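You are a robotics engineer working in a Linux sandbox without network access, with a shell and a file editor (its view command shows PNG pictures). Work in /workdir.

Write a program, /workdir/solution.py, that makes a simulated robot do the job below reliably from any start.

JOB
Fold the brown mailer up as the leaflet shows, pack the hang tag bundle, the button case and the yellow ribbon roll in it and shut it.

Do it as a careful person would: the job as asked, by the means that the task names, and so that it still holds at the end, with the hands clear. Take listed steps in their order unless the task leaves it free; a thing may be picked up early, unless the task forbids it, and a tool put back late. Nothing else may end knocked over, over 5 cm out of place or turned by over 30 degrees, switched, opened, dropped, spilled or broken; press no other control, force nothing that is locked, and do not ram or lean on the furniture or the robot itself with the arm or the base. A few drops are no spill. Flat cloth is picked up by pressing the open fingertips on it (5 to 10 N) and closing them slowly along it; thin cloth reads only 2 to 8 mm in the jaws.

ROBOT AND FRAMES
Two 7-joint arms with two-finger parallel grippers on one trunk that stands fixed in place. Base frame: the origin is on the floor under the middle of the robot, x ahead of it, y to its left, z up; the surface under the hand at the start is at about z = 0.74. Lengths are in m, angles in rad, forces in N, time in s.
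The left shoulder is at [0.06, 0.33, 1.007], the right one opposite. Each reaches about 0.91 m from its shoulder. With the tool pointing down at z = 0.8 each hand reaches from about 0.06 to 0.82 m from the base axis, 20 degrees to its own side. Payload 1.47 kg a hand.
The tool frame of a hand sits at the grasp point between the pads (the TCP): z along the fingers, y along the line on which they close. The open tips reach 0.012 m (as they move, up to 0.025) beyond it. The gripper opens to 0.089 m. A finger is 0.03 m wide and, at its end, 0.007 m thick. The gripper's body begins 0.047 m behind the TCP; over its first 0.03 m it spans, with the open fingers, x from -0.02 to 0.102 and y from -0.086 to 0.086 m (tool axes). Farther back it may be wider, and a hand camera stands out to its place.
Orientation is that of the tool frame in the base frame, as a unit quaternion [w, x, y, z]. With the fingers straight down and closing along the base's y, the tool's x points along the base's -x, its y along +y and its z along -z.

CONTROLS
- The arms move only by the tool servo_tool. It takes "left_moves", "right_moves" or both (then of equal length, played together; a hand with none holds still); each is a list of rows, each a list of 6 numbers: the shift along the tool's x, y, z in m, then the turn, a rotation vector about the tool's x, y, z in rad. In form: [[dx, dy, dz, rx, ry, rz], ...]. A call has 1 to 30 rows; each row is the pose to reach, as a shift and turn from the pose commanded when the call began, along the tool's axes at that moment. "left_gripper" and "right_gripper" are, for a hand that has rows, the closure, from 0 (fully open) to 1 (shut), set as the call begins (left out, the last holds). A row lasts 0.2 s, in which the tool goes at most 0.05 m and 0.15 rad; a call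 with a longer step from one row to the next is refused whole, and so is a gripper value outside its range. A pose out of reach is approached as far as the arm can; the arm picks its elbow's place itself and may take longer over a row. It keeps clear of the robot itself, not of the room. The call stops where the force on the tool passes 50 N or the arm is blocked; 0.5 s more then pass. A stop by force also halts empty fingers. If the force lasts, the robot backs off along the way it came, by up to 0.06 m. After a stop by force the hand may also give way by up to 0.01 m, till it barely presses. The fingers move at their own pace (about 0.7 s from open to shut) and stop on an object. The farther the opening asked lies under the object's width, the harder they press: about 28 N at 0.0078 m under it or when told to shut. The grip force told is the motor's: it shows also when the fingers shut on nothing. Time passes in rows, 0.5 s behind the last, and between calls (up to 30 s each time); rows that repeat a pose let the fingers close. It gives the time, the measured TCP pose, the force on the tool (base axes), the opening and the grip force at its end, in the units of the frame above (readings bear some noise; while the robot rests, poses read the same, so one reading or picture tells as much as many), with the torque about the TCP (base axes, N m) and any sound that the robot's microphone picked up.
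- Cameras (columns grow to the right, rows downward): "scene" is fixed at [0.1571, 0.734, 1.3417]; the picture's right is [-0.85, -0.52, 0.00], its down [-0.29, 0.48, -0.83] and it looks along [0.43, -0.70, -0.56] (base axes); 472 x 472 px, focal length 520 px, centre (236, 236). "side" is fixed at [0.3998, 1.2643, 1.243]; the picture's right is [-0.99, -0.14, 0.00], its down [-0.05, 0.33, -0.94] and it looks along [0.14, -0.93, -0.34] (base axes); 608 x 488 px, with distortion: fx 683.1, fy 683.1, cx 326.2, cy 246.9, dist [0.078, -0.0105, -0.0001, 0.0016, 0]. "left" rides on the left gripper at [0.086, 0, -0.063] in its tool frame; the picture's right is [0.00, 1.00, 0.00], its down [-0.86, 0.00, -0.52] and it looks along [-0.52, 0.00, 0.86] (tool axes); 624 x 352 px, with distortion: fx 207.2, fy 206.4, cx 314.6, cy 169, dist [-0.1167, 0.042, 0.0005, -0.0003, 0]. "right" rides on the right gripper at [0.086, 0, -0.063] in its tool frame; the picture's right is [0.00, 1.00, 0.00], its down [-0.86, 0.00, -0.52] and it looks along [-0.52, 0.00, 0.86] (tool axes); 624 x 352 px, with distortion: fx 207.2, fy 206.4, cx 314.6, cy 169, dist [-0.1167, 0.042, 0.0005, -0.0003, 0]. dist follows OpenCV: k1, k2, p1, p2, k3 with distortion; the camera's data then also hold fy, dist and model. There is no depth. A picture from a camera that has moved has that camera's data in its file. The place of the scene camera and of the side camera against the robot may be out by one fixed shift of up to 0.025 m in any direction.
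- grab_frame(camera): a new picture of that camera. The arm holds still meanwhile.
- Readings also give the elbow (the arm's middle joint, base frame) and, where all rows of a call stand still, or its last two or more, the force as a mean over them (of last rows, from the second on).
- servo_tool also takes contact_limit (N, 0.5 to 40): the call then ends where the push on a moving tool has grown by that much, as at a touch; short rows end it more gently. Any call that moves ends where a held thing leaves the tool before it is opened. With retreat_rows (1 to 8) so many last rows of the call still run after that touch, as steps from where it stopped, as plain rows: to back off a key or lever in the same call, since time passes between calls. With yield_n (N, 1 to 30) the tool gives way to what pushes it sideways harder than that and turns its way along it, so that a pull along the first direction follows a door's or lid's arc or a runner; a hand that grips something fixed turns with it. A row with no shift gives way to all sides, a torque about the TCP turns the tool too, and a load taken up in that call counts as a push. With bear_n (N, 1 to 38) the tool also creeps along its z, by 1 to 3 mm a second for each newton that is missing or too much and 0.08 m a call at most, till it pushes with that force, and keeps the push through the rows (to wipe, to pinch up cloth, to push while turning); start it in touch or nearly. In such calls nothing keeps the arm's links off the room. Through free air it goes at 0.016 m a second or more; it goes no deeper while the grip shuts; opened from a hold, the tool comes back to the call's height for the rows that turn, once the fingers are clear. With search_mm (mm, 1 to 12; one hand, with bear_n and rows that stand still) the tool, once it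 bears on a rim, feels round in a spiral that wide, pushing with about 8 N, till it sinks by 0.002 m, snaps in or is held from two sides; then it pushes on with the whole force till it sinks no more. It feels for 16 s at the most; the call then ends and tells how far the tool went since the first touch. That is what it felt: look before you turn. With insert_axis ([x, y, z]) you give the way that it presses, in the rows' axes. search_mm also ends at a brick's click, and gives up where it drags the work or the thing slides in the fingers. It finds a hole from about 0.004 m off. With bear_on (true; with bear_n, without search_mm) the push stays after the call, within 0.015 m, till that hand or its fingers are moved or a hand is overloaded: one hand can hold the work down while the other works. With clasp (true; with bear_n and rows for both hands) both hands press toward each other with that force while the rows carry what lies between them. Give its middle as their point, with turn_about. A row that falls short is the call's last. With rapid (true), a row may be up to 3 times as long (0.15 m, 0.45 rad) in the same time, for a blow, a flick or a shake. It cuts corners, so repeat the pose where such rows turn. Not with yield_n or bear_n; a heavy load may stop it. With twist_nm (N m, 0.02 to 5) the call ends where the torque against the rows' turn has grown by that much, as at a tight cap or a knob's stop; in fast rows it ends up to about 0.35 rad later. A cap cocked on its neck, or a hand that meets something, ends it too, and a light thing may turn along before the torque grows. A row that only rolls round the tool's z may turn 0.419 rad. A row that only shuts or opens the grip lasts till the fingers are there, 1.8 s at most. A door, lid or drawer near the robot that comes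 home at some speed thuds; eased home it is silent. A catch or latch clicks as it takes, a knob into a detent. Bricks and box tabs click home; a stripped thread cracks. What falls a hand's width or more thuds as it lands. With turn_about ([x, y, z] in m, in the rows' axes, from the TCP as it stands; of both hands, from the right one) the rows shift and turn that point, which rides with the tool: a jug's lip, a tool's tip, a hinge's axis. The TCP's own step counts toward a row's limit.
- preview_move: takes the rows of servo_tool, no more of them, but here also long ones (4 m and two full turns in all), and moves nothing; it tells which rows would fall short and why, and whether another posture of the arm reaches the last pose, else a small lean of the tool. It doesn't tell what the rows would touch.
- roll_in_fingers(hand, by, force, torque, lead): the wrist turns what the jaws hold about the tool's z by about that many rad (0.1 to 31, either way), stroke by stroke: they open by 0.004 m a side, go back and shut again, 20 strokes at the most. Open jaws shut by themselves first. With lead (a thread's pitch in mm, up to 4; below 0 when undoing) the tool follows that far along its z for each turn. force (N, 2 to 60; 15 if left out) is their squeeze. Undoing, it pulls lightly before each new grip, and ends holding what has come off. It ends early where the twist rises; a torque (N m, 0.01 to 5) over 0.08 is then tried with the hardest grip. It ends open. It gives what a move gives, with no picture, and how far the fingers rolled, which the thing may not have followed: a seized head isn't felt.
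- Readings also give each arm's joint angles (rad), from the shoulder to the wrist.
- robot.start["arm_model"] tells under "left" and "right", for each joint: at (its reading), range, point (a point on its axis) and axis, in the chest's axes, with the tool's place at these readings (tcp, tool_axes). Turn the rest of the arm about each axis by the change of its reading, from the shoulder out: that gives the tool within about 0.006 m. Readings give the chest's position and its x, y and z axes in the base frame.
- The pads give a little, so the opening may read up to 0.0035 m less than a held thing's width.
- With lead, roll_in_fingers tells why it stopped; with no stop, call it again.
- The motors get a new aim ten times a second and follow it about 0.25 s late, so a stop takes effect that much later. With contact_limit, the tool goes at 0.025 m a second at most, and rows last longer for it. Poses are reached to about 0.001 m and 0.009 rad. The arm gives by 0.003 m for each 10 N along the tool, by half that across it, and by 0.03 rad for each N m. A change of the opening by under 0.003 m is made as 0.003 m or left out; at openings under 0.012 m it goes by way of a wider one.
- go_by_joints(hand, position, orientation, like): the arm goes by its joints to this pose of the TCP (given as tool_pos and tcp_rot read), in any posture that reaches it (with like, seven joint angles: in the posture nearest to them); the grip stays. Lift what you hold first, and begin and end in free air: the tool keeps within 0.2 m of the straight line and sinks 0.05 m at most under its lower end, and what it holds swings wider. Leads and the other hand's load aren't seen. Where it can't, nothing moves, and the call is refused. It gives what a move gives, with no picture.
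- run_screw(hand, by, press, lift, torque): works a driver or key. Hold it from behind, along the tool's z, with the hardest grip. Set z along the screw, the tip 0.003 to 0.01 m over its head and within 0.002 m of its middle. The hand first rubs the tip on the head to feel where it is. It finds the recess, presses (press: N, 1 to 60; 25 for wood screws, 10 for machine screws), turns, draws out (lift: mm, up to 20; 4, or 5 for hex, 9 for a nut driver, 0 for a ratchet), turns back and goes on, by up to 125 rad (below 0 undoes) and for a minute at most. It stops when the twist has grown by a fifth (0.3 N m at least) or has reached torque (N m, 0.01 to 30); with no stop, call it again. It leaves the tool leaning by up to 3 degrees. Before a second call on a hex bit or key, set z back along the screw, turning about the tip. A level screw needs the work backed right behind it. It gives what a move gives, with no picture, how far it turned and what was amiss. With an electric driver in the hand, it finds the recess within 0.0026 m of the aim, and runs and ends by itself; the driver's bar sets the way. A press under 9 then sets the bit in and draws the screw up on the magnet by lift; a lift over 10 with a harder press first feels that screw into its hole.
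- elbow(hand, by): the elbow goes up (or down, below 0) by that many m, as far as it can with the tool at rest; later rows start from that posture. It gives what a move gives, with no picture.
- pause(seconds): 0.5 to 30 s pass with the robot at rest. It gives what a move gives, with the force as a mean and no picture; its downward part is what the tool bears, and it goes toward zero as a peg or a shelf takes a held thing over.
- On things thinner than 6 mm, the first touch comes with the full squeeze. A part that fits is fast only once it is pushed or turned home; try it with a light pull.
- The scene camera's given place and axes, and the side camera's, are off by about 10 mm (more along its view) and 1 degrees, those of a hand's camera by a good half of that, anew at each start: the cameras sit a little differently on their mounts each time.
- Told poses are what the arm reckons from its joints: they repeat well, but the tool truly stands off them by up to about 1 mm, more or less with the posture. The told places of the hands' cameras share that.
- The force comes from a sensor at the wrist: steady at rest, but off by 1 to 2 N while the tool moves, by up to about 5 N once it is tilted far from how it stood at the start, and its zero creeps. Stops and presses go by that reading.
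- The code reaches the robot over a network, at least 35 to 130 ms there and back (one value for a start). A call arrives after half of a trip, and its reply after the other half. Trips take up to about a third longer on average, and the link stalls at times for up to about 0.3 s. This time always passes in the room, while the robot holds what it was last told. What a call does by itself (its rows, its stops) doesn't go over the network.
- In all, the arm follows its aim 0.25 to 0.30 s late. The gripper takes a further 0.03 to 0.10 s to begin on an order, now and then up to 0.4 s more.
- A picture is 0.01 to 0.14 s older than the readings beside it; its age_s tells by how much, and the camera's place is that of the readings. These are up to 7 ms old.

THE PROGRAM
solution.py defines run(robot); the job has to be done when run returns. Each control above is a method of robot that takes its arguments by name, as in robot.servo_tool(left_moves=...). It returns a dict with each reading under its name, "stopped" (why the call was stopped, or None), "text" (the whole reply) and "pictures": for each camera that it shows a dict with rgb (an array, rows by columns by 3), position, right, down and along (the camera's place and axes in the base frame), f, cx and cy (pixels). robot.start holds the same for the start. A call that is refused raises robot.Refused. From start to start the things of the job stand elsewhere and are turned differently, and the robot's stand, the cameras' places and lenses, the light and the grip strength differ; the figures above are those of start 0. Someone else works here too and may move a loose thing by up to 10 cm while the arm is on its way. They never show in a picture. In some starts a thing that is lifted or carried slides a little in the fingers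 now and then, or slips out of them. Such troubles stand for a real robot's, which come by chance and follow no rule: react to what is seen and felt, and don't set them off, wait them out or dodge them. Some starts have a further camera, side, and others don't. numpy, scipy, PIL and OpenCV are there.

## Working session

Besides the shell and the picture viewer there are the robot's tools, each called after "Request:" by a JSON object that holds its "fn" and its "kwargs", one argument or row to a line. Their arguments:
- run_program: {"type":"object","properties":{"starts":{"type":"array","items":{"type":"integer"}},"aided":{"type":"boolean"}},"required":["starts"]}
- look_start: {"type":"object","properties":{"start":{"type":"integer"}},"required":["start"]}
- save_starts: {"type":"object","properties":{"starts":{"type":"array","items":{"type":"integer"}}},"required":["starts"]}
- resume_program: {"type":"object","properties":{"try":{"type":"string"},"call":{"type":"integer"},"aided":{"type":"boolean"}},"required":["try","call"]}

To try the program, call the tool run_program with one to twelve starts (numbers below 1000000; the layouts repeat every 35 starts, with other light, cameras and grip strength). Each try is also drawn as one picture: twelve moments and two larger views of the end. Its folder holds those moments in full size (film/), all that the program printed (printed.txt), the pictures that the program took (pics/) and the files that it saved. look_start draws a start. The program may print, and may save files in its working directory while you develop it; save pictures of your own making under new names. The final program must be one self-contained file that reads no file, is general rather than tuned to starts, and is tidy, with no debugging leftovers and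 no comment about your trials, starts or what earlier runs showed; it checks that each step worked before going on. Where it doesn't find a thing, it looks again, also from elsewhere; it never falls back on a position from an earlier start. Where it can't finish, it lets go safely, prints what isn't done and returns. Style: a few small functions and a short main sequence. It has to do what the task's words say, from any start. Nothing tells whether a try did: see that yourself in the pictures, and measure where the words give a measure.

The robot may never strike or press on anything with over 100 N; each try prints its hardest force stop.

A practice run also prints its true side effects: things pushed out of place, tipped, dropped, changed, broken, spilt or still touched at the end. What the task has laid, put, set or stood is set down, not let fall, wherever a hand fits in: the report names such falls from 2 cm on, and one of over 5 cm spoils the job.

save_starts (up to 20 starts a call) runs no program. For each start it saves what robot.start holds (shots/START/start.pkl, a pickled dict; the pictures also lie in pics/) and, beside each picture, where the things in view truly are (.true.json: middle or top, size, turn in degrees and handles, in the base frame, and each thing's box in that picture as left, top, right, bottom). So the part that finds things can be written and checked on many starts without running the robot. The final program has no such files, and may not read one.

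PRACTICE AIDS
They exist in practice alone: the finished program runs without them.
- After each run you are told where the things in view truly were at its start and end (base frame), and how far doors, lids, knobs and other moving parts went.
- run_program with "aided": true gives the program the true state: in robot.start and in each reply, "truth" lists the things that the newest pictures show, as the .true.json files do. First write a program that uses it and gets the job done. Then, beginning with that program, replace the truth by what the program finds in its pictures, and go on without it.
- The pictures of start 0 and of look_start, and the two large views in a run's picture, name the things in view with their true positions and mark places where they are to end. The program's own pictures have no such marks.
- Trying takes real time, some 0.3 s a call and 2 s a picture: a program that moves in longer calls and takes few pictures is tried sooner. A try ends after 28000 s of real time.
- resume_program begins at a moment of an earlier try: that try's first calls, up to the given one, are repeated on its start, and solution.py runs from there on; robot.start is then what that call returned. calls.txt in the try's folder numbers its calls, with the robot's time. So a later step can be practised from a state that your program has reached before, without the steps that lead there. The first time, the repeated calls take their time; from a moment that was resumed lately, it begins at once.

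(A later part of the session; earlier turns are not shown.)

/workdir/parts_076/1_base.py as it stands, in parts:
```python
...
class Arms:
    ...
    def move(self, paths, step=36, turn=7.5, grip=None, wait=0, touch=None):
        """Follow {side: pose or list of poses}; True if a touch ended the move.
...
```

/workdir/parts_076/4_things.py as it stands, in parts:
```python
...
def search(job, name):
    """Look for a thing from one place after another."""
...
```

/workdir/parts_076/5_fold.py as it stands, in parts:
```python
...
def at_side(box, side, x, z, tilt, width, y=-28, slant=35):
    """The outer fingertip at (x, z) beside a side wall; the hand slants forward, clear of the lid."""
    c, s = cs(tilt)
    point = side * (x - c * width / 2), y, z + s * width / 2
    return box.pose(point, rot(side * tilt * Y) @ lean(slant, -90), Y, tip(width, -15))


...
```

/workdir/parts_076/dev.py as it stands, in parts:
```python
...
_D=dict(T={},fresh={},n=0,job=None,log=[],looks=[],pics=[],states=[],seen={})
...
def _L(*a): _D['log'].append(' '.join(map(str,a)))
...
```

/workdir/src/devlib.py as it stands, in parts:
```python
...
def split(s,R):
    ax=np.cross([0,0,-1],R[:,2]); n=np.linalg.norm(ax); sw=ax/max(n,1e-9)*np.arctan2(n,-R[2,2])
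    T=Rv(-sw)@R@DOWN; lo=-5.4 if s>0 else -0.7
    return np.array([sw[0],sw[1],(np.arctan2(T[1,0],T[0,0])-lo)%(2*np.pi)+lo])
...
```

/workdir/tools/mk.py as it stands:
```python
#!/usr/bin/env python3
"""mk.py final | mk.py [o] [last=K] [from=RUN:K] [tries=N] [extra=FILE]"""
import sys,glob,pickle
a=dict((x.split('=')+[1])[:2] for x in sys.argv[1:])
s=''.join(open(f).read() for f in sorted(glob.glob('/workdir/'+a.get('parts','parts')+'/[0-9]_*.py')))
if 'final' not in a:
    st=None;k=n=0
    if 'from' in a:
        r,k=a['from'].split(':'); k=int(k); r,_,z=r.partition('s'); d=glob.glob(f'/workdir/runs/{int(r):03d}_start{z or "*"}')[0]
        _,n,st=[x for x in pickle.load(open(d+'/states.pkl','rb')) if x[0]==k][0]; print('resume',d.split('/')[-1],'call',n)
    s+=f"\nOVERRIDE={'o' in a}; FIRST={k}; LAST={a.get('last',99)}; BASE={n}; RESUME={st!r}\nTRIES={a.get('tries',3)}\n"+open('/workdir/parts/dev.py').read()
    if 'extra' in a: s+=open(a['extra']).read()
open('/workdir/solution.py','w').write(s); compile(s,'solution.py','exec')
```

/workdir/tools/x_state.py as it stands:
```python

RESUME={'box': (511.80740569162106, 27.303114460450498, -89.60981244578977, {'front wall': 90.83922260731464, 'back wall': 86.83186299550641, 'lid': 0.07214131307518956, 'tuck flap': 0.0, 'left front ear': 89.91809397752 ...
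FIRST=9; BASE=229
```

```bash
cd /workdir; ls -d runs/*/log.txt | wc -l; for f in $(grep -l "== 9 roll the left" runs/0[56]*/log.txt runs/07*/log.txt | tail -30); do echo "$f"; awk '/== 9 roll the left/{p=1} /== 10/{p=0} p' $f | grep -E "tuck_in_side" | head -3 | cut -c1-170; done | tail -70
```

```text
73
#279 tuck_in_side:1028 l[-76  -9  27]F[1.7 0.3 1.4]w38 r[ 51 -60  33]F[-1.3 -0.1 -0.6]w3 m[0 0]y0t0 eLB90 Li47 Lo90 Lt99 eRF90 Ri96 Rt83
#280 tuck_in_side:1028 l[-80  -9  21]F[0.7 0.1 2.1]w29 r[ 51 -59  33]F[-0.5  0.  -0.2]w3 m[1 0]y0t0 eLB90 Li59 Lo90 Lt99 eRF90 Ri96 Rt83
runs/057_start4/log.txt
#259 tuck_in_side:1025 l[-72  -9  33]F[ 1.7 -0.9  2.1]w47 r[ 52 -59  34]F[ 0.7 -1.7  2.5]w3 m[1 0]y-0t0 Li35 Lo90 Lt100
#260 tuck_in_side:1028 l[-77  -9  27]F[1.4 0.1 1.4]w38 r[ 52 -59  34]F[ 1.1 -2.   1.9]w3 m[ 2 -1]y-0t0 Li48 Lo90 Lt99
#261 tuck_in_side:1028 l[-81  -9  21]F[ 2.2 -0.1  1.3]w30 r[ 52 -59  34]F[-0.7 -1.4  1.4]w3 m[ 1 -1]y0t0 Li58 Lo90 Lt99
runs/057_start6/log.txt
#285 tuck_in_side:1025 l[-72  -9  32]F[-0.1 -0.6  2. ]w48 r[ 52 -58  34]F[-0.1  0.3 -1.6]w3 m[0 1]y-0t0 eLB90 Li35 Lo90 Lt100
#286 tuck_in_side:1028 l[-77  -9  27]F[-0.2 -0.4  2.6]w37 r[ 52 -58  34]F[ 1.5 -0.1 -0.8]w3 m[0 1]y-0t0 eLB90 Li47 Lo90 Lt100
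#288 tuck_in_side:1028 l[-81  -9  21]F[-0.1 -0.2  0. ]w29 r[ 53 -58  34]F[ 0.  -1.2 -0.6]w3 m[1 1]y-0t0 eLB90 Li60 Lo89 Lt98
runs/057_start7/log.txt
#337 tuck_in_side:1025 l[-72  -9  32]F[ 0.2 -0.1  2.7]w48 r[ 51 -59  34]F[-0.8 -0.  -2.4]w3 m[0 1]y-0t0 eLB90 eLF90 Li35 Lo90 Lt100 eRB90
#338 tuck_in_side:1028 l[-77  -9  26]F[-0.4  0.   2.1]w36 r[ 52 -59  34]F[ 0.1 -0.3 -1.7]w3 m[0 1]y-0t0 eLB90 eLF90 Li48 Lo90 Lt99 eRB90
#339 tuck_in_side:1028 l[-80  -9  21]F[-0.   0.7  1.8]w31 r[ 51 -59  34]F[-0.7 -0.4 -1.3]w3 m[-1  2]y-0t0 eLB90 eLF90 Li57 Lo90 Lt99 eRB90
runs/057_start8/log.txt
#287 tuck_in_side:1025 l[-72  -9  33]F[ 0.4 -0.8  2.1]w48 r[ 52 -59  34]F[-0.8  1.  -1.4]w3 m[-1  0]y-0t0 eLB90 Li35 Lo90 Lt100
#288 tuck_in_side:1028 l[-76  -9  27]F[1.  0.2 1.8]w38 r[ 52 -59  34]F[-0.8  0.1 -0.9]w3 m[-1  0]y-0t0 eLB90 Li48 Lo90 Lt99
#289 tuck_in_side:1028 l[-80  -9  21]F[ 1.  -0.3  1.4]w30 r[ 52 -59  34]F[-1.   0.4 -0.8]w3 m[-1  0]y-0t0 eLB90 Li58 Lo90 Lt99
runs/060_start17/log.txt
#256 tuck_in_side:1025 l[-72  -9  32]F[ 0.7 -0.5  1.3]w48 r[ 51 -59  34]F[-0.9  0.9 -0.8]w3 m[0 1]y-0t0 eLF90 Li34 Lo90 Lt99 eRF90 Rt87
#257 tuck_in_side:1028 l[-76  -9  27]F[-0.3  0.2  2.7]w38 r[ 52 -59  34]F[1.1 0.4 0.2]w3 m[1 1]y-0t0 eLF90 Li46 Lo90 Lt100 eRF90 Rt87
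#258 tuck_in_side:1028 l[-81  -8  22]F[-0.3  0.8  2.3]w30 r[ 52 -59  34]F[ 0.2  0.1 -0.1]w3 m[1 1]y-0t0 eLF90 Li57 Lo90 Lt99 eRF90 Rt87
runs/060_start18/log.txt
#287 tuck_in_side:1025 l[-72  -9  33]F[ 1.7 -1.2  1.6]w48 r[ 52 -59  34]F[-0.6  0.   0. ]w3 m[ 1 -1]y-0t0 eLF90 Li36 Lo90 Lt99 eRB90 Ri95 Rt84
#288 tuck_in_side:1028 l[-77  -9  27]F[ 2.5 -0.4  0.9]w38 r[ 52 -59  34]F[-0.9  0.1 -0.2]w3 m[ 0 -1]y0t0 eLF90 Li48 Lo90 Lt99 eRB90 Ri95 Rt84
#289 tuck_in_side:1028 l[-80  -9  22]F[ 2.1 -0.5  0.7]w30 r[ 52 -59  34]F[-0.8  0.   0.3]w3 m[ 0 -1]y0t0 eLF90 Li58 Lo90 Lt99 eRB90 Ri95 Rt84
runs/060_start19/log.txt
#268 tuck_in_side:1025 l[-72  -9  33]F[ 0.2 -0.1  1.9]w48 r[ 53 -59  34]F[ 0.6 -1.   4.6]w3 m[0 1]y0t0 eLB90 eLF90 Li34 Lo90 Lt99 Ri96 Rt84
#270 tuck_in_side:1028 l[-77  -9  27]F[-1.5 -0.7  3. ]w37 r[ 53 -60  34]F[ 0.6 -0.7 -0.3]w3 m[0 0]y-0t0 eLB90 eLF90 Li48 Lo90 Lt99 Ri96 Rt84
#271 tuck_in_side:1028 l[-80  -7  23]F[-1.1  0.5  3.9]w28 r[ 54 -59  34]F[ 2.9 -0.7  0.5]w3 m[1 1]y-0t0 eLB90 eLF90 Li60 Lo90 Lt99 Ri96 Rt84
runs/060_start20/log.txt
#267 tuck_in_side:1025 l[-72  -9  33]F[0.2 0.4 1.8]w48 r[ 52 -59  34]F[ 1.   0.7 -0.5]w3 m[0 1]y-0t0 eLB90 Li34 Lo90 Lt99 eRF90
#268 tuck_in_side:1028 l[-76  -9  27]F[ 0.4 -0.3  1.7]w38 r[ 52 -59  34]F[0.5 0.3 0.3]w3 m[0 0]y-0t0 Li47 Lo90 Lt99 eRF90
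#269 tuck_in_side:1028 l[-80  -9  22]F[ 0.9 -0.1  1.2]w30 r[ 51 -59  34]F[-0.1  0.5  0.1]w3 m[0 0]y-0t0 eLB90 Li57 Lo90 Lt99 eRF90
runs/060_start21/log.txt
#270 tuck_in_side:1025 l[-72  -9  33]F[1.  0.6 1.9]w47 r[ 52 -59  34]F[-1.9 -0.1  0. ]w3 m[1 2]y-0t0 eLB90 Li36 Lo90 Lt99
#271 tuck_in_side:1028 l[-77  -9  26]F[1.2 0.5 1.2]w38 r[ 52 -59  34]F[-1.6 -0.4  0.1]w3 m[1 1]y-0t0 eLB90 Li49 Lo90 Lt99
#272 tuck_in_side:1028 l[-80  -9  21]F[1.2 0.2 1.3]w30 r[ 52 -59  34]F[-2.  -0.2 -0.2]w3 m[1 1]y-0t0 eLB90 Li59 Lo90 Lt99
runs/060_start22/log.txt
#285 tuck_in_side:1025 l[-72  -9  34]F[-0.9 -1.1  3.3]w48 r[ 53 -60  34]F[ 1.7 -0.9  3. ]w3 m[-1 -1]y-0t0 eLB90 Li34 Lo90 Lt100 Rt88
#286 tuck_in_side:1028 l[-77  -8  28]F[-1.8 -0.7  3.6]w37 r[ 53 -60  34]F[2.2 0.  0.8]w3 m[0 0]y-0t0 eLB90 Li48 Lo90 Lt99 Rt88
#287 tuck_in_side:1028 l[-81  -9  21]F[-2.4 -0.3  0.7]w30 r[ 53 -59  34]F[ 1.8 -0.1  1.1]w3 m[-1  0]y-0t0 eLB90 Li59 Lo90 Lt99 Rt88
runs/060_start25/log.txt
#266 tuck_in_side:1025 l[-72 -10  34]F[-1.1 -1.   2.7]w48 r[ 52 -59  33]F[ 0.7  0.5 -0.3]w3 m[-2  0]y-0t0 eLB90 eLF90 Li33 Lo90 Lt100 eRB90 eRF90
#267 tuck_in_side:1028 l[-77  -9  28]F[-0.8  0.7  2.9]w37 r[ 52 -59  34]F[ 1.5 -0.  -0.1]w3 m[-2  0]y-0t0 eLB90 eLF90 Li47 Lo90 Lt100 eRB90 eRF90
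#269 tuck_in_side:1028 l[-81  -9  22]F[-0.8  0.1  2.5]w31 r[ 52 -59  34]F[ 0.1 -0.1 -0.3]w3 m[-2  0]y-0t0 eLB90 eLF90 Li57 Lo90 Lt99 eRB90 eRF90
runs/060_start26/log.txt
#285 tuck_in_side:1025 l[-72 -10  33]F[1.8 1.2 1.6]w48 r[ 51 -59  34]F[-0.1  0.2 -1.6]w3 m[ 1 -1]y0t0 Li36 Lo90 Lt99 Ri95 Rt84
#286 tuck_in_side:1028 l[-76  -8  27]F[1.8 2.2 1.2]w38 r[ 51 -59  34]F[-0.1 -0.2 -1.5]w3 m[ 1 -1]y0t0 Li48 Lo90 Lt99 Ri95 Rt84
#287 tuck_in_side:1028 l[-80  -9  22]F[2.6 2.2 1.5]w30 r[ 51 -59  34]F[-0.6 -0.5 -1.4]w3 m[ 0 -1]y0t0 Li58 Lo90 Lt99 Ri95 Rt84
runs/060_start28/log.txt
#284 tuck_in_side:1025 l[-72  -9  32]F[0.7 0.6 1.1]w48 r[ 51 -59  34]F[-0.1  0.7 -0.4]w3 m[0 0]y-0t0 eLF90 Li35 Lo90 Lt99 eRB90 Ri99 Rt80
#285 tuck_in_side:1028 l[-77  -9  27]F[0.9 1.3 1.3]w38 r[ 51 -59  34]F[ 0.1  0.7 -0.6]w3 m[-1  0]y-0t0 Li46 Lo90 Lt99 eRB90 Ri99 Rt80
#286 tuck_in_side:1028 l[-81  -8  22]F[-0.2  1.   2.7]w27 r[ 52 -59  34]F[ 1.8  0.4 -0.7]w3 m[0 0]y-0t0 Li60 Lo90 Lt99 eRB90 Ri99 Rt80
runs/060_start29/log.txt
#254 tuck_in_side:1025 l[-71  -9  33]F[ 0.2 -1.   2.6]w48 r[ 51 -59  34]F[-1.1  1.3  0. ]w3 m[1 1]y-0t0 Li35 Lo90 Lt99 Rt87
#255 tuck_in_side:1028 l[-76  -9  27]F[ 1.  -0.7  2.3]w36 r[ 51 -59  34]F[-1.   1.   0.1]w3 m[0 0]y-0t0 Li48 Lo90 Lt99 Rt87
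#256 tuck_in_side:1028 l[-80  -9  22]F[ 0.9 -0.2  2.4]w30 r[ 51 -59  33]F[-1.2  1.1 -0.2]w3 m[0 0]y0t0 Li58 Lo90 Lt99 Rt87
runs/060_start31/log.txt
#262 tuck_in_side:1025 l[-71  -9  33]F[ 0.9 -1.2  1.6]w48 r[ 52 -59  33]F[-0.6  1.8 -1.8]w3 m[ 0 -1]y-0t0 eLF90 Li35 Lo90 Lt99 eRB90 eRF90 Ri93 Rt87
#263 tuck_in_side:1028 l[-76  -9  27]F[ 0.7 -0.   1. ]w38 r[ 51 -59  33]F[-0.3  1.  -1. ]w3 m[ 0 -1]y-0t0 eLF90 Li47 Lo90 Lt99 eRB90 eRF90 Ri93 Rt87
#264 tuck_in_side:1028 l[-80  -9  22]F[ 0.3 -0.2  1.7]w29 r[ 52 -59  34]F[ 0.5  1.1 -0.7]w3 m[ 0 -1]y-0t0 eLF90 Li59 Lo90 Lt99 eRB90 eRF90 Ri93 Rt87
runs/060_start34/log.txt
#250 tuck_in_side:1025 l[-72  -9  33]F[-1.  -1.2  2.2]w48 r[ 51 -59  34]F[ 0.8  0.4 -0.2]w3 m[-1  1]y0t0 Li34 Lo90 Lt100 Rt88
#251 tuck_in_side:1028 l[-77  -9  27]F[-1.1 -0.   2.1]w38 r[ 52 -59  34]F[ 1.9 -0.1  0.2]w3 m[0 1]y0t0 Li46 Lo90 Lt100 Rt88
#252 tuck_in_side:1028 l[-81  -9  21]F[-1.8 -0.5  0.6]w30 r[ 51 -59  34]F[ 1.5 -0.1  0.1]w3 m[0 1]y0t0 Li59 Lo90 Lt99 Rt88
runs/077_start1506/log.txt
#241 tuck_in_side:1074 l[-72 -10  35]F[-2.1 -3.1  6.2]w51 r[ 52 -60  35]F[1.1 0.5 0. ]w3 m[1 0]y-0t0 Li40 Lo90 Lt100 Ri95 Rt84
#242 tuck_in_side:1077 l[-76  -9  32]F[-0.4 -0.4  8. ]w44 r[ 52 -60  35]F[2.7 0.1 0.9]w3 m[1 0]y-0t0 Li60 Lo90 Lt99 Ri95 Rt84
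#243 tuck_in_side:1077 l[-76  -9  32]F[ 2.2 -2.1 15.9]w43 r[ 52 -60  35]F[2.3 0.3 0.1]w3 m[1 0]y-1t0 Li61 Lo90 Lt99 Ri95 Rt84
```

```bash
cd /workdir/tools; cp x_state.py x_1506.py; cat x_1506.py > x_p3.py; cat >> x_p3.py <<'EOF'

def _snap(arms,tag,cams=('scene','side','left','right')):
    for c in cams:
        try: p=arms.robot.grab_frame(camera=c)['pictures'][c]
        except Exception as e: continue
        cv2.imwrite(f'snap_{tag}_{c}.png',p['rgb'][...,::-1])
class _Stop(BaseException): pass
def tuck_in_side(arms, box, side, depth):
    _snap(arms,'0')
    arms.move({side: [at_side(box, side, 96.5, 47, 0, 48)]}, step=5, turn=4)
    _snap(arms,'1')
    arms.move({side: [at_side(box, side, 96, 25, 0, 48, -22, 28)]}, step=5, turn=4)
    _snap(arms,'2')
    for width, z in ((38, 19), (30, 14)):
        arms.move({side: at_side(box, side, 95.5, z, 0, width, -22, 28)}, grip={side: width}, step=10, wait=2)
    _snap(arms,'3')
    _L(*[f"{n}: {t}" for n,t in _D['T'].items() if 'brown' not in n])
    raise _Stop
_run2=run
def run(robot):
    try: _run2(robot)
    except _Stop: pass
EOF
python3 mk.py extra=x_p3.py last=9
```

```text
(no output)
```

Request:
{"fn": "resume_program", "kwargs": {
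  "try": "076_start1506",
  "call": 229,
  "aided": true
}}

```text
start 1506: the program ran to its end; ended at 568 s after 31 calls; force stops 0; side effects: trims box front is still touched; trims box left inner is still touched; picture: runs/078_start1506/film.png
truly, at the start (base frame, m): brown mailer middle [0.49, 0.096, 0.741], turned -88.0 degrees; hang tag bundle middle [0.676, -0.099, 0.748], turned -88.0 degrees; brown mailer inside top [0.494, 0.096, 0.743], turned -88.0 degrees; button case middle [0.617, 0.485, 0.748], turned 126.0 degrees; yellow ribbon roll middle [0.568, -0.155, 0.748], turned 45.0 degrees; brown mailer right inner wall middle [0.496, -0.098, 0.741], turned to 0.0 degrees (shut 90.0, open 0.0); brown mailer right wall top middle [0.495, -0.064, 0.741], turned to 0.0 degrees (shut 90.0, open 0.0); brown mailer right outer wall middle [0.494, -0.029, 0.741], turned to -0.0 degrees (shut 90.0, open 0.0); brown mailer right front ear middle [0.404, -0.023, 0.741], turned to -0.0 degrees (shut 90.0, open 0.0); brown mailer left front ear middle [0.397, 0.209, 0.741], turned to -0.0 degrees (shut 90.0, open 0.0); brown mailer right back ear middle [0.582, -0.018, 0.741], turned to 0.0 degrees (shut 90.0, open 0.0); brown mailer left inner wall middle [0.484, 0.29, 0.741], turned to 0.0 degrees (shut 90.0, open 0.0); brown mailer left wall top middle [0.485, 0.256, 0.741], turned to 0.0 degrees (shut 90.0, open 0.0); brown mailer left outer wall middle [0.486, 0.221, 0.741], turned to -0.0 degrees (shut 90.0, open 0.0); brown mailer front wall middle [0.4, 0.093, 0.741], turned to 0.0 degrees (shut 90.0, open 0.0); brown mailer left back ear middle [0.576, 0.215, 0.741], turned to 0.0 degrees (shut 90.0, open 0.0)
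truly, at the end (base frame, m): brown mailer middle [0.511, 0.027, 0.742], turned -90.0 degrees; hang tag bundle middle [0.635, -0.395, 0.748], turned -87.0 degrees; brown mailer inside top [0.515, 0.027, 0.743], turned -90.0 degrees; button case middle [0.617, 0.485, 0.748], turned 126.0 degrees; brown mailer left inner wall middle [0.511, 0.102, 0.775], turned to 57.7 degrees (shut 90.0, open 0.0); brown mailer left outer wall middle [0.511, 0.121, 0.773], turned to 90.3 degrees (shut 90.0, open 0.0); brown mailer left wall top middle [0.511, 0.117, 0.804], turned to 99.4 degrees (shut 90.0, open 0.0); brown mailer right front ear middle [0.479, -0.063, 0.772], turned to 89.5 degrees (shut 90.0, open 0.0); brown mailer left back ear middle [0.545, 0.118, 0.773], turned to 89.9 degrees (shut 90.0, open 0.0); brown mailer right wall top middle [0.512, -0.063, 0.805], turned to 84.4 degrees (shut 90.0, open 0.0); brown mailer front wall middle [0.452, 0.027, 0.773], turned to 90.0 degrees (shut 90.0, open 0.0); brown mailer right inner wall middle [0.512, -0.059, 0.774], turned to 95.0 degrees (shut 90.0, open 0.0); brown mailer right outer wall middle [0.512, -0.066, 0.773], turned to 89.6 degrees (shut 90.0, open 0.0); brown mailer right back ear middle [0.546, -0.062, 0.773], turned to 89.5 degrees (shut 90.0, open 0.0); brown mailer back wall middle [0.572, 0.028, 0.773], turned to 87.9 degrees (shut 90.0, open 0.0); brown mailer left lid wing middle [0.576, 0.133, 0.862], turned to 0.0 degrees (shut 90.0, open 0.0)
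truly, parts that move: brown mailer right inner wall turns from 90 (shut) to 0 (open) degrees: 0 at the start, 0 to 95 on the way, 95 at the end; brown mailer right wall top turns from 90 (shut) to 0 (open) degrees: 0 at the start, 0 to 84.4 on the way, 84.4 at the end; brown mailer right outer wall turns from 90 (shut) to 0 (open) degrees: -0 at the start, -0 to 89.6 on the way, 89.6 at the end; brown mailer right front ear turns from 90 (shut) to 0 (open) degrees: -0 at the start, -0 to 89.5 on the way, 89.5 at the end; brown mailer left front ear turns from 90 (shut) to 0 (open) degrees: -0 at the start, -0 to 90.1 on the way, 90 at the end; brown mailer right back ear turns from 90 (shut) to 0 (open) degrees: 0 at the start, 0 to 89.5 on the way, 89.5 at the end; brown mailer left inner wall turns from 90 (shut) to 0 (open) degrees: 0 at the start, 0 to 57.7 on the way, 57.7 at the end; brown mailer left wall top turns from 90 (shut) to 0 (open) degrees: 0 at the start, 0 to 99.5 on the way, 99.4 at the end
```

```bash
cd /workdir; cut -c1-200 runs/078_start1506/log.txt | tail -12; ls runs/078_start1506; python3 - <<'EOF'
import cv2,numpy as np,glob
d='runs/078_start1506/'
rows=[]
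for t in '023':
    ims=[]
    for c in ('scene','left','right'):
        im=cv2.imread(d+f'snap_{t}_{c}.png')
        if im is None: continue
        if c=='scene': im=im[130:380,130:380]
        im=cv2.resize(im,(int(im.shape[1]*380/im.shape[0]),380),interpolation=cv2.INTER_CUBIC)
        ims.append(im)
    rows.append(np.hstack(ims))
cv2.imwrite('view/a.png',np.vstack(rows))
EOF
```

```text
#235 raise_side:1060 l[-257  -16   27]F[-0.1 -0.1 -0.6]w0 r[ 56 -60  61]F[ 0.1  0.5 -1.6]w3 m[ 0 -1]y-0t8 Ri95 Rt84
#236 raise_side:1062 l[-210  -16   27]F[-0.3 -0.1 -0.4]w0 r[ 55 -60  61]F[ 0.   0.4 -1.6]w3 m[ 0 -1]y-0t8 Ri95 Rt84
#237 raise_side:1063 l[-207  -15   46]F[-0.2 -0.1 -1.4]w0 r[ 51 -59  35]F[ 0.2 -0.1  0.4]w3 m[0 0]y0t0 Li7 Lo21 Lt8 Ri95 Rt84
#238 raise_side:1064 l[-108  -15  102]F[-1.   0.1 -0.3]w0 r[ 52 -59  34]F[ 0.8 -0.  -0.6]w3 m[0 0]y0t0 Li5 Lo85 Lt5 Ri95 Rt84
#239 raise_side:1066 l[-125  -16   79]F[-1.1  0.  -0.1]w48 r[ 52 -59  34]F[ 0.5  0.1 -0.7]w3 m[0 0]y0t0 Li4 Lo84 Lt4 Ri95 Rt84
#240 raise_side:1068 l[-81 -15  70]F[-2.4 -0.3  1.9]w48 r[ 52 -60  34]F[ 2.9 -0.2 -0.5]w3 m[1 0]y-0t0 Li11 Lo90 Lt68 Ri95 Rt84
#241 tuck_in_side:1463 l[-72 -16  57]F[-0.1 -0.8  2.3]w48 r[ 51 -60  34]F[ 0.   0.4 -1.3]w3 m[ 0 -1]y-0t0 Li12 Lo90 Lt99 Ri95 Rt84
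#242 tuck_in_side:1465 l[-72  -9  33]F[ 0.5 -0.4  1.3]w48 r[ 51 -60  35]F[-0.2  0.6 -1.1]w3 m[0 0]y-0t0 Li35 Lo90 Lt99 Ri95 Rt84
#243 tuck_in_side:1468 l[-76  -9  27]F[ 0.9 -0.4  1.4]w37 r[ 51 -60  34]F[ 0.   0.1 -0.7]w3 m[0 0]y-0t0 Li47 Lo90 Lt100 Ri95 Rt84
#244 tuck_in_side:1468 l[-81  -9  22]F[ 1.1 -0.5  0.9]w30 r[ 51 -60  34]F[-1.1  0.1 -0.8]w3 m[ 0 -1]y-0t0 Li58 Lo90 Lt99 Ri95 Rt84
hang tag bundle: {'name': 'hang tag bundle', 'centre': [0.635, -0.395, 0.748], 'size': [0.082, 0.047, 0.016], 'yaw': -87.0, 'tilt': 0, 'foot_top_z': [0.74, 0.756]} button case: {'name': 'button case',
end real 131
calls.txt
film
film.png
log.txt
looks.pkl
pics
printed.txt
snap_0_left.png
snap_0_right.png
snap_0_scene.png
snap_0_side.png
snap_1_left.png
snap_1_right.png
snap_1_scene.png
snap_1_side.png
snap_2_left.png
snap_2_right.png
snap_2_scene.png
snap_2_side.png
snap_3_left.png
snap_3_right.png
snap_3_scene.png
snap_3_side.png
solution.py
states.pkl
```

View /workdir/view/a.png

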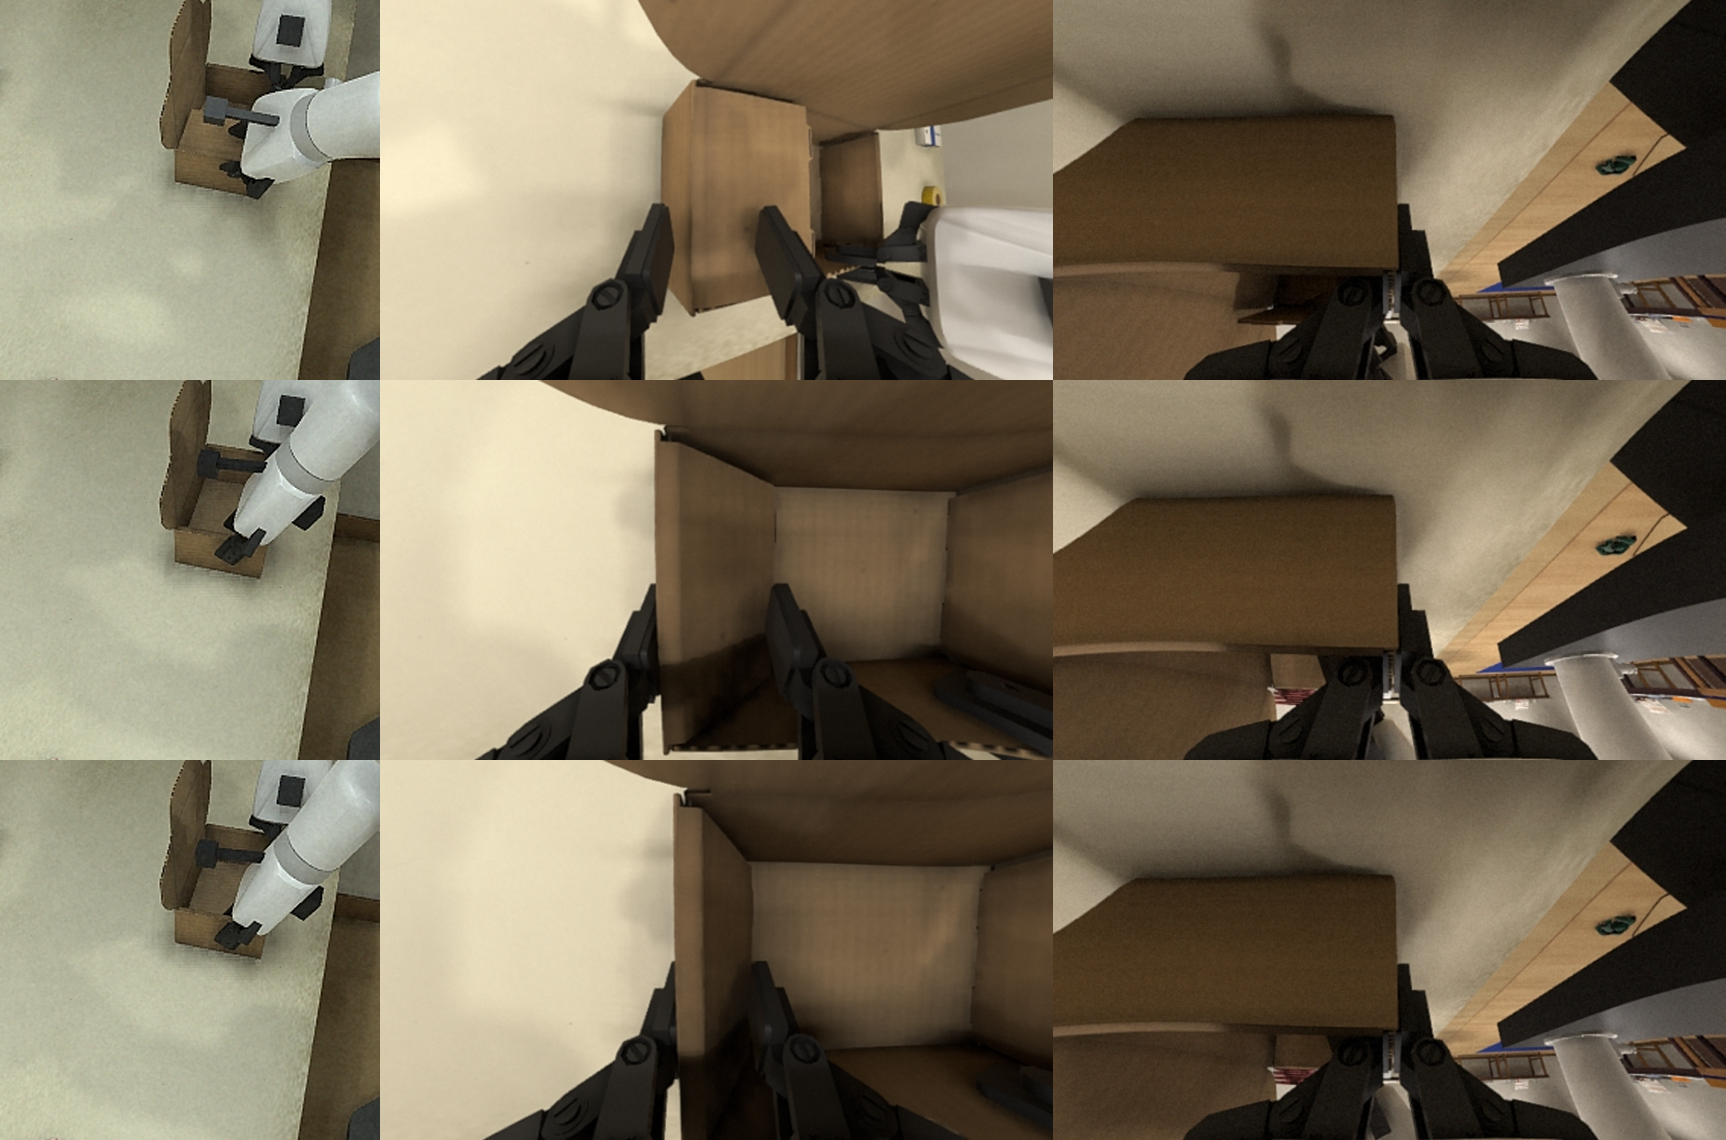

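```bash
cd /workdir; python3 - <<'EOF'
import re,glob
rows=[]
for f in sorted(glob.glob('runs/*/log.txt')):
    L=open(f).read().split('\n')
    for i,l in enumerate(L):
        if 'raise_side' not in l: continue
        H={h:(list(map(int,p.split())),list(map(float,F.split())),int(w)) for h,p,F,w in re.findall(r' ([lr])\[([-\d ]+)\]F\[([-\d. ]+)\]w(\d+)',l)}
        if len(H)<2: continue
        for h,o in ('lr','rl'):
            if 200<abs(H[h][0][0])<213 and 40<H[h][0][2]<52:
                t=re.search(r't(\d+) ',l[l.rfind(' m['):]+' ')
                rows.append((f[5:-8],h,H[o][0][2],H[o][1][2],t and int(t.group(1)),l[l.rfind(' m['):][:50]))
print(len(rows))
import numpy as np
print(np.unique([r[2] for r in rows],return_counts=True), np.percentile([r[3] for r in rows],(0,5,50,95,100)))
for r in rows:
    if r[2]>35 or abs(r[3])>2.5 or (r[4] or 0)>0: print(r)
EOF
```

```text
102
(array([33, 34, 35, 38, 42]), array([ 1, 76, 23,  1,  1])) [-1.4   -0.395  0.7    2.295 21.6  ]
('052_start13', 'r', 34, 0.9, 1, ' m[1 1]y-0t1 B72 F90 Ri7 Ro20 Rt8')
('052_start26', 'r', 35, 0.1, 1, ' m[-1  1]y0t1 B72 F89 Ri7 Ro20 Rt8')
('052_start32', 'r', 34, 0.6, 1, ' m[-1  1]y0t1 B71 F89 Ri7 Ro20 Rt8')
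('052_start6', 'r', 34, 0.7, 1, ' m[-1  1]y-0t1 B72 F90 Ri7 Ro20 Rt8')
('052_start6', 'l', 35, 1.5, 1, ' m[0 0]y0t1 F90 Li7 Lo20 Lt8')
('053_start30', 'r', 35, 2.0, 1, ' m[-1  1]y0t1 B73 F89 Ri7 Ro20 Rt8')
('053_start30', 'l', 34, 0.0, 1, ' m[16  0]y-0t1 B89 F90 Li6 Lo14 Lt7')
('054_start17', 'r', 34, 0.9, 1, ' m[-1  1]y0t1 F89 eRB86 eRF85 Ri7 Ro20 Rt8')
('054_start30', 'r', 34, 3.3, 1, ' m[0 1]y-0t1 F90 eLB86 eLF83 Ri7 Ro20 Rt8')
('054_start30', 'l', 34, -0.4, 1, ' m[2 0]y-0t1 eLF83 Li7 Lo19 Lt8 Ri94 Rt85')
('054_start33', 'r', 35, 0.3, 1, ' m[-3  0]y0t1 F89 eLB87 eRB86 Ri7 Ro19 Rt8')
('056_start12', 'r', 34, -0.5, 1, ' m[0 0]y-0t1 F90 eRB87 eRF85 Ri7 Ro20 Rt8')
('056_start9', 'r', 34, 0.9, 1, ' m[0 2]y0t1 F89 eLB86 eRB86 Ri7 Ro21 Rt8')
('057_start11', 'r', 34, 1.5, 1, ' m[0 1]y0t1 F89 eLB84 eLF88 Ri7 Ro20 Rt8')
('057_start3', 'r', 34, 0.7, 1, ' m[-1  2]y0t1 F89 eLF87 Ri7 Ro20 Rt8')
('057_start7', 'r', 42, 21.6, 0, ' m[0 3]y-0t0 F90 eLB88 eRB87 eRF86')
('057_start7', 'r', 35, 1.0, 1, ' m[-1  1]y0t1 B75 F89 eLB88 eRB86 eRF86 Ri7 Ro20 R')
('057_start8', 'l', 35, 1.2, 1, ' m[-2  0]y-0t1 eLF84 Li7 Lo20 Lt8')
('060_start18', 'l', 34, 0.2, 1, ' m[ 0 -1]y-0t1 eLF86 Li7 Lo20 Lt8 eRB90 Ri95 Rt84')
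('060_start19', 'l', 35, 1.8, 1, ' m[-1  1]y-0t1 Li7 Lo21 Lt8 Ri96 Rt84')
('060_start20', 'r', 34, 1.0, 1, ' m[-1  1]y0t1 F89 eLB88 eLF87 eRB86 eRF85 Ri7 Ro19')
('060_start21', 'r', 34, 0.4, 1, ' m[1 1]y0t1 F89 eLB85 eRB87 eRF88 Ri7 Ro20 Rt8')
('060_start22', 'l', 34, 1.5, 1, ' m[-2  0]y-0t1 Li7 Lo21 Lt8 Rt88')
('060_start25', 'r', 34, 1.1, 1, ' m[-2  1]y0t1 F89 eLB87 eLF89 eRB84 eRF87 Ri7 Ro19')
('060_start25', 'l', 34, 0.9, 1, ' m[-3  0]y0t1 B88 eLF89 Li7 Lo20 Lt8 eRB90 eRF90')
('060_start28', 'l', 34, 4.2, 0, ' m[0 0]y0t0 eLF85 Li7 Lo20 Lt8 eRB90 Ri99 Rt80')
('060_start29', 'r', 34, 0.9, 1, ' m[0 1]y0t1 F90 eLB85 eLF86 eRB86 eRF86 Ri7 Ro20 R')
('060_start31', 'r', 34, 0.2, 1, ' m[0 1]y-0t1 F90 eLB87 eLF90 eRB88 eRF88 Ri7 Ro20 ')
('060_start31', 'l', 34, 0.3, 1, ' m[0 0]y-0t1 eLF89 Li7 Lo20 Lt8 eRB90 eRF90 Ri93 R')
('077_start1506', 'l', 38, 4.6, 4, ' m[-4  1]y-0t4 Li6 Lo13 Lt7 Ri95 Rt84')
```

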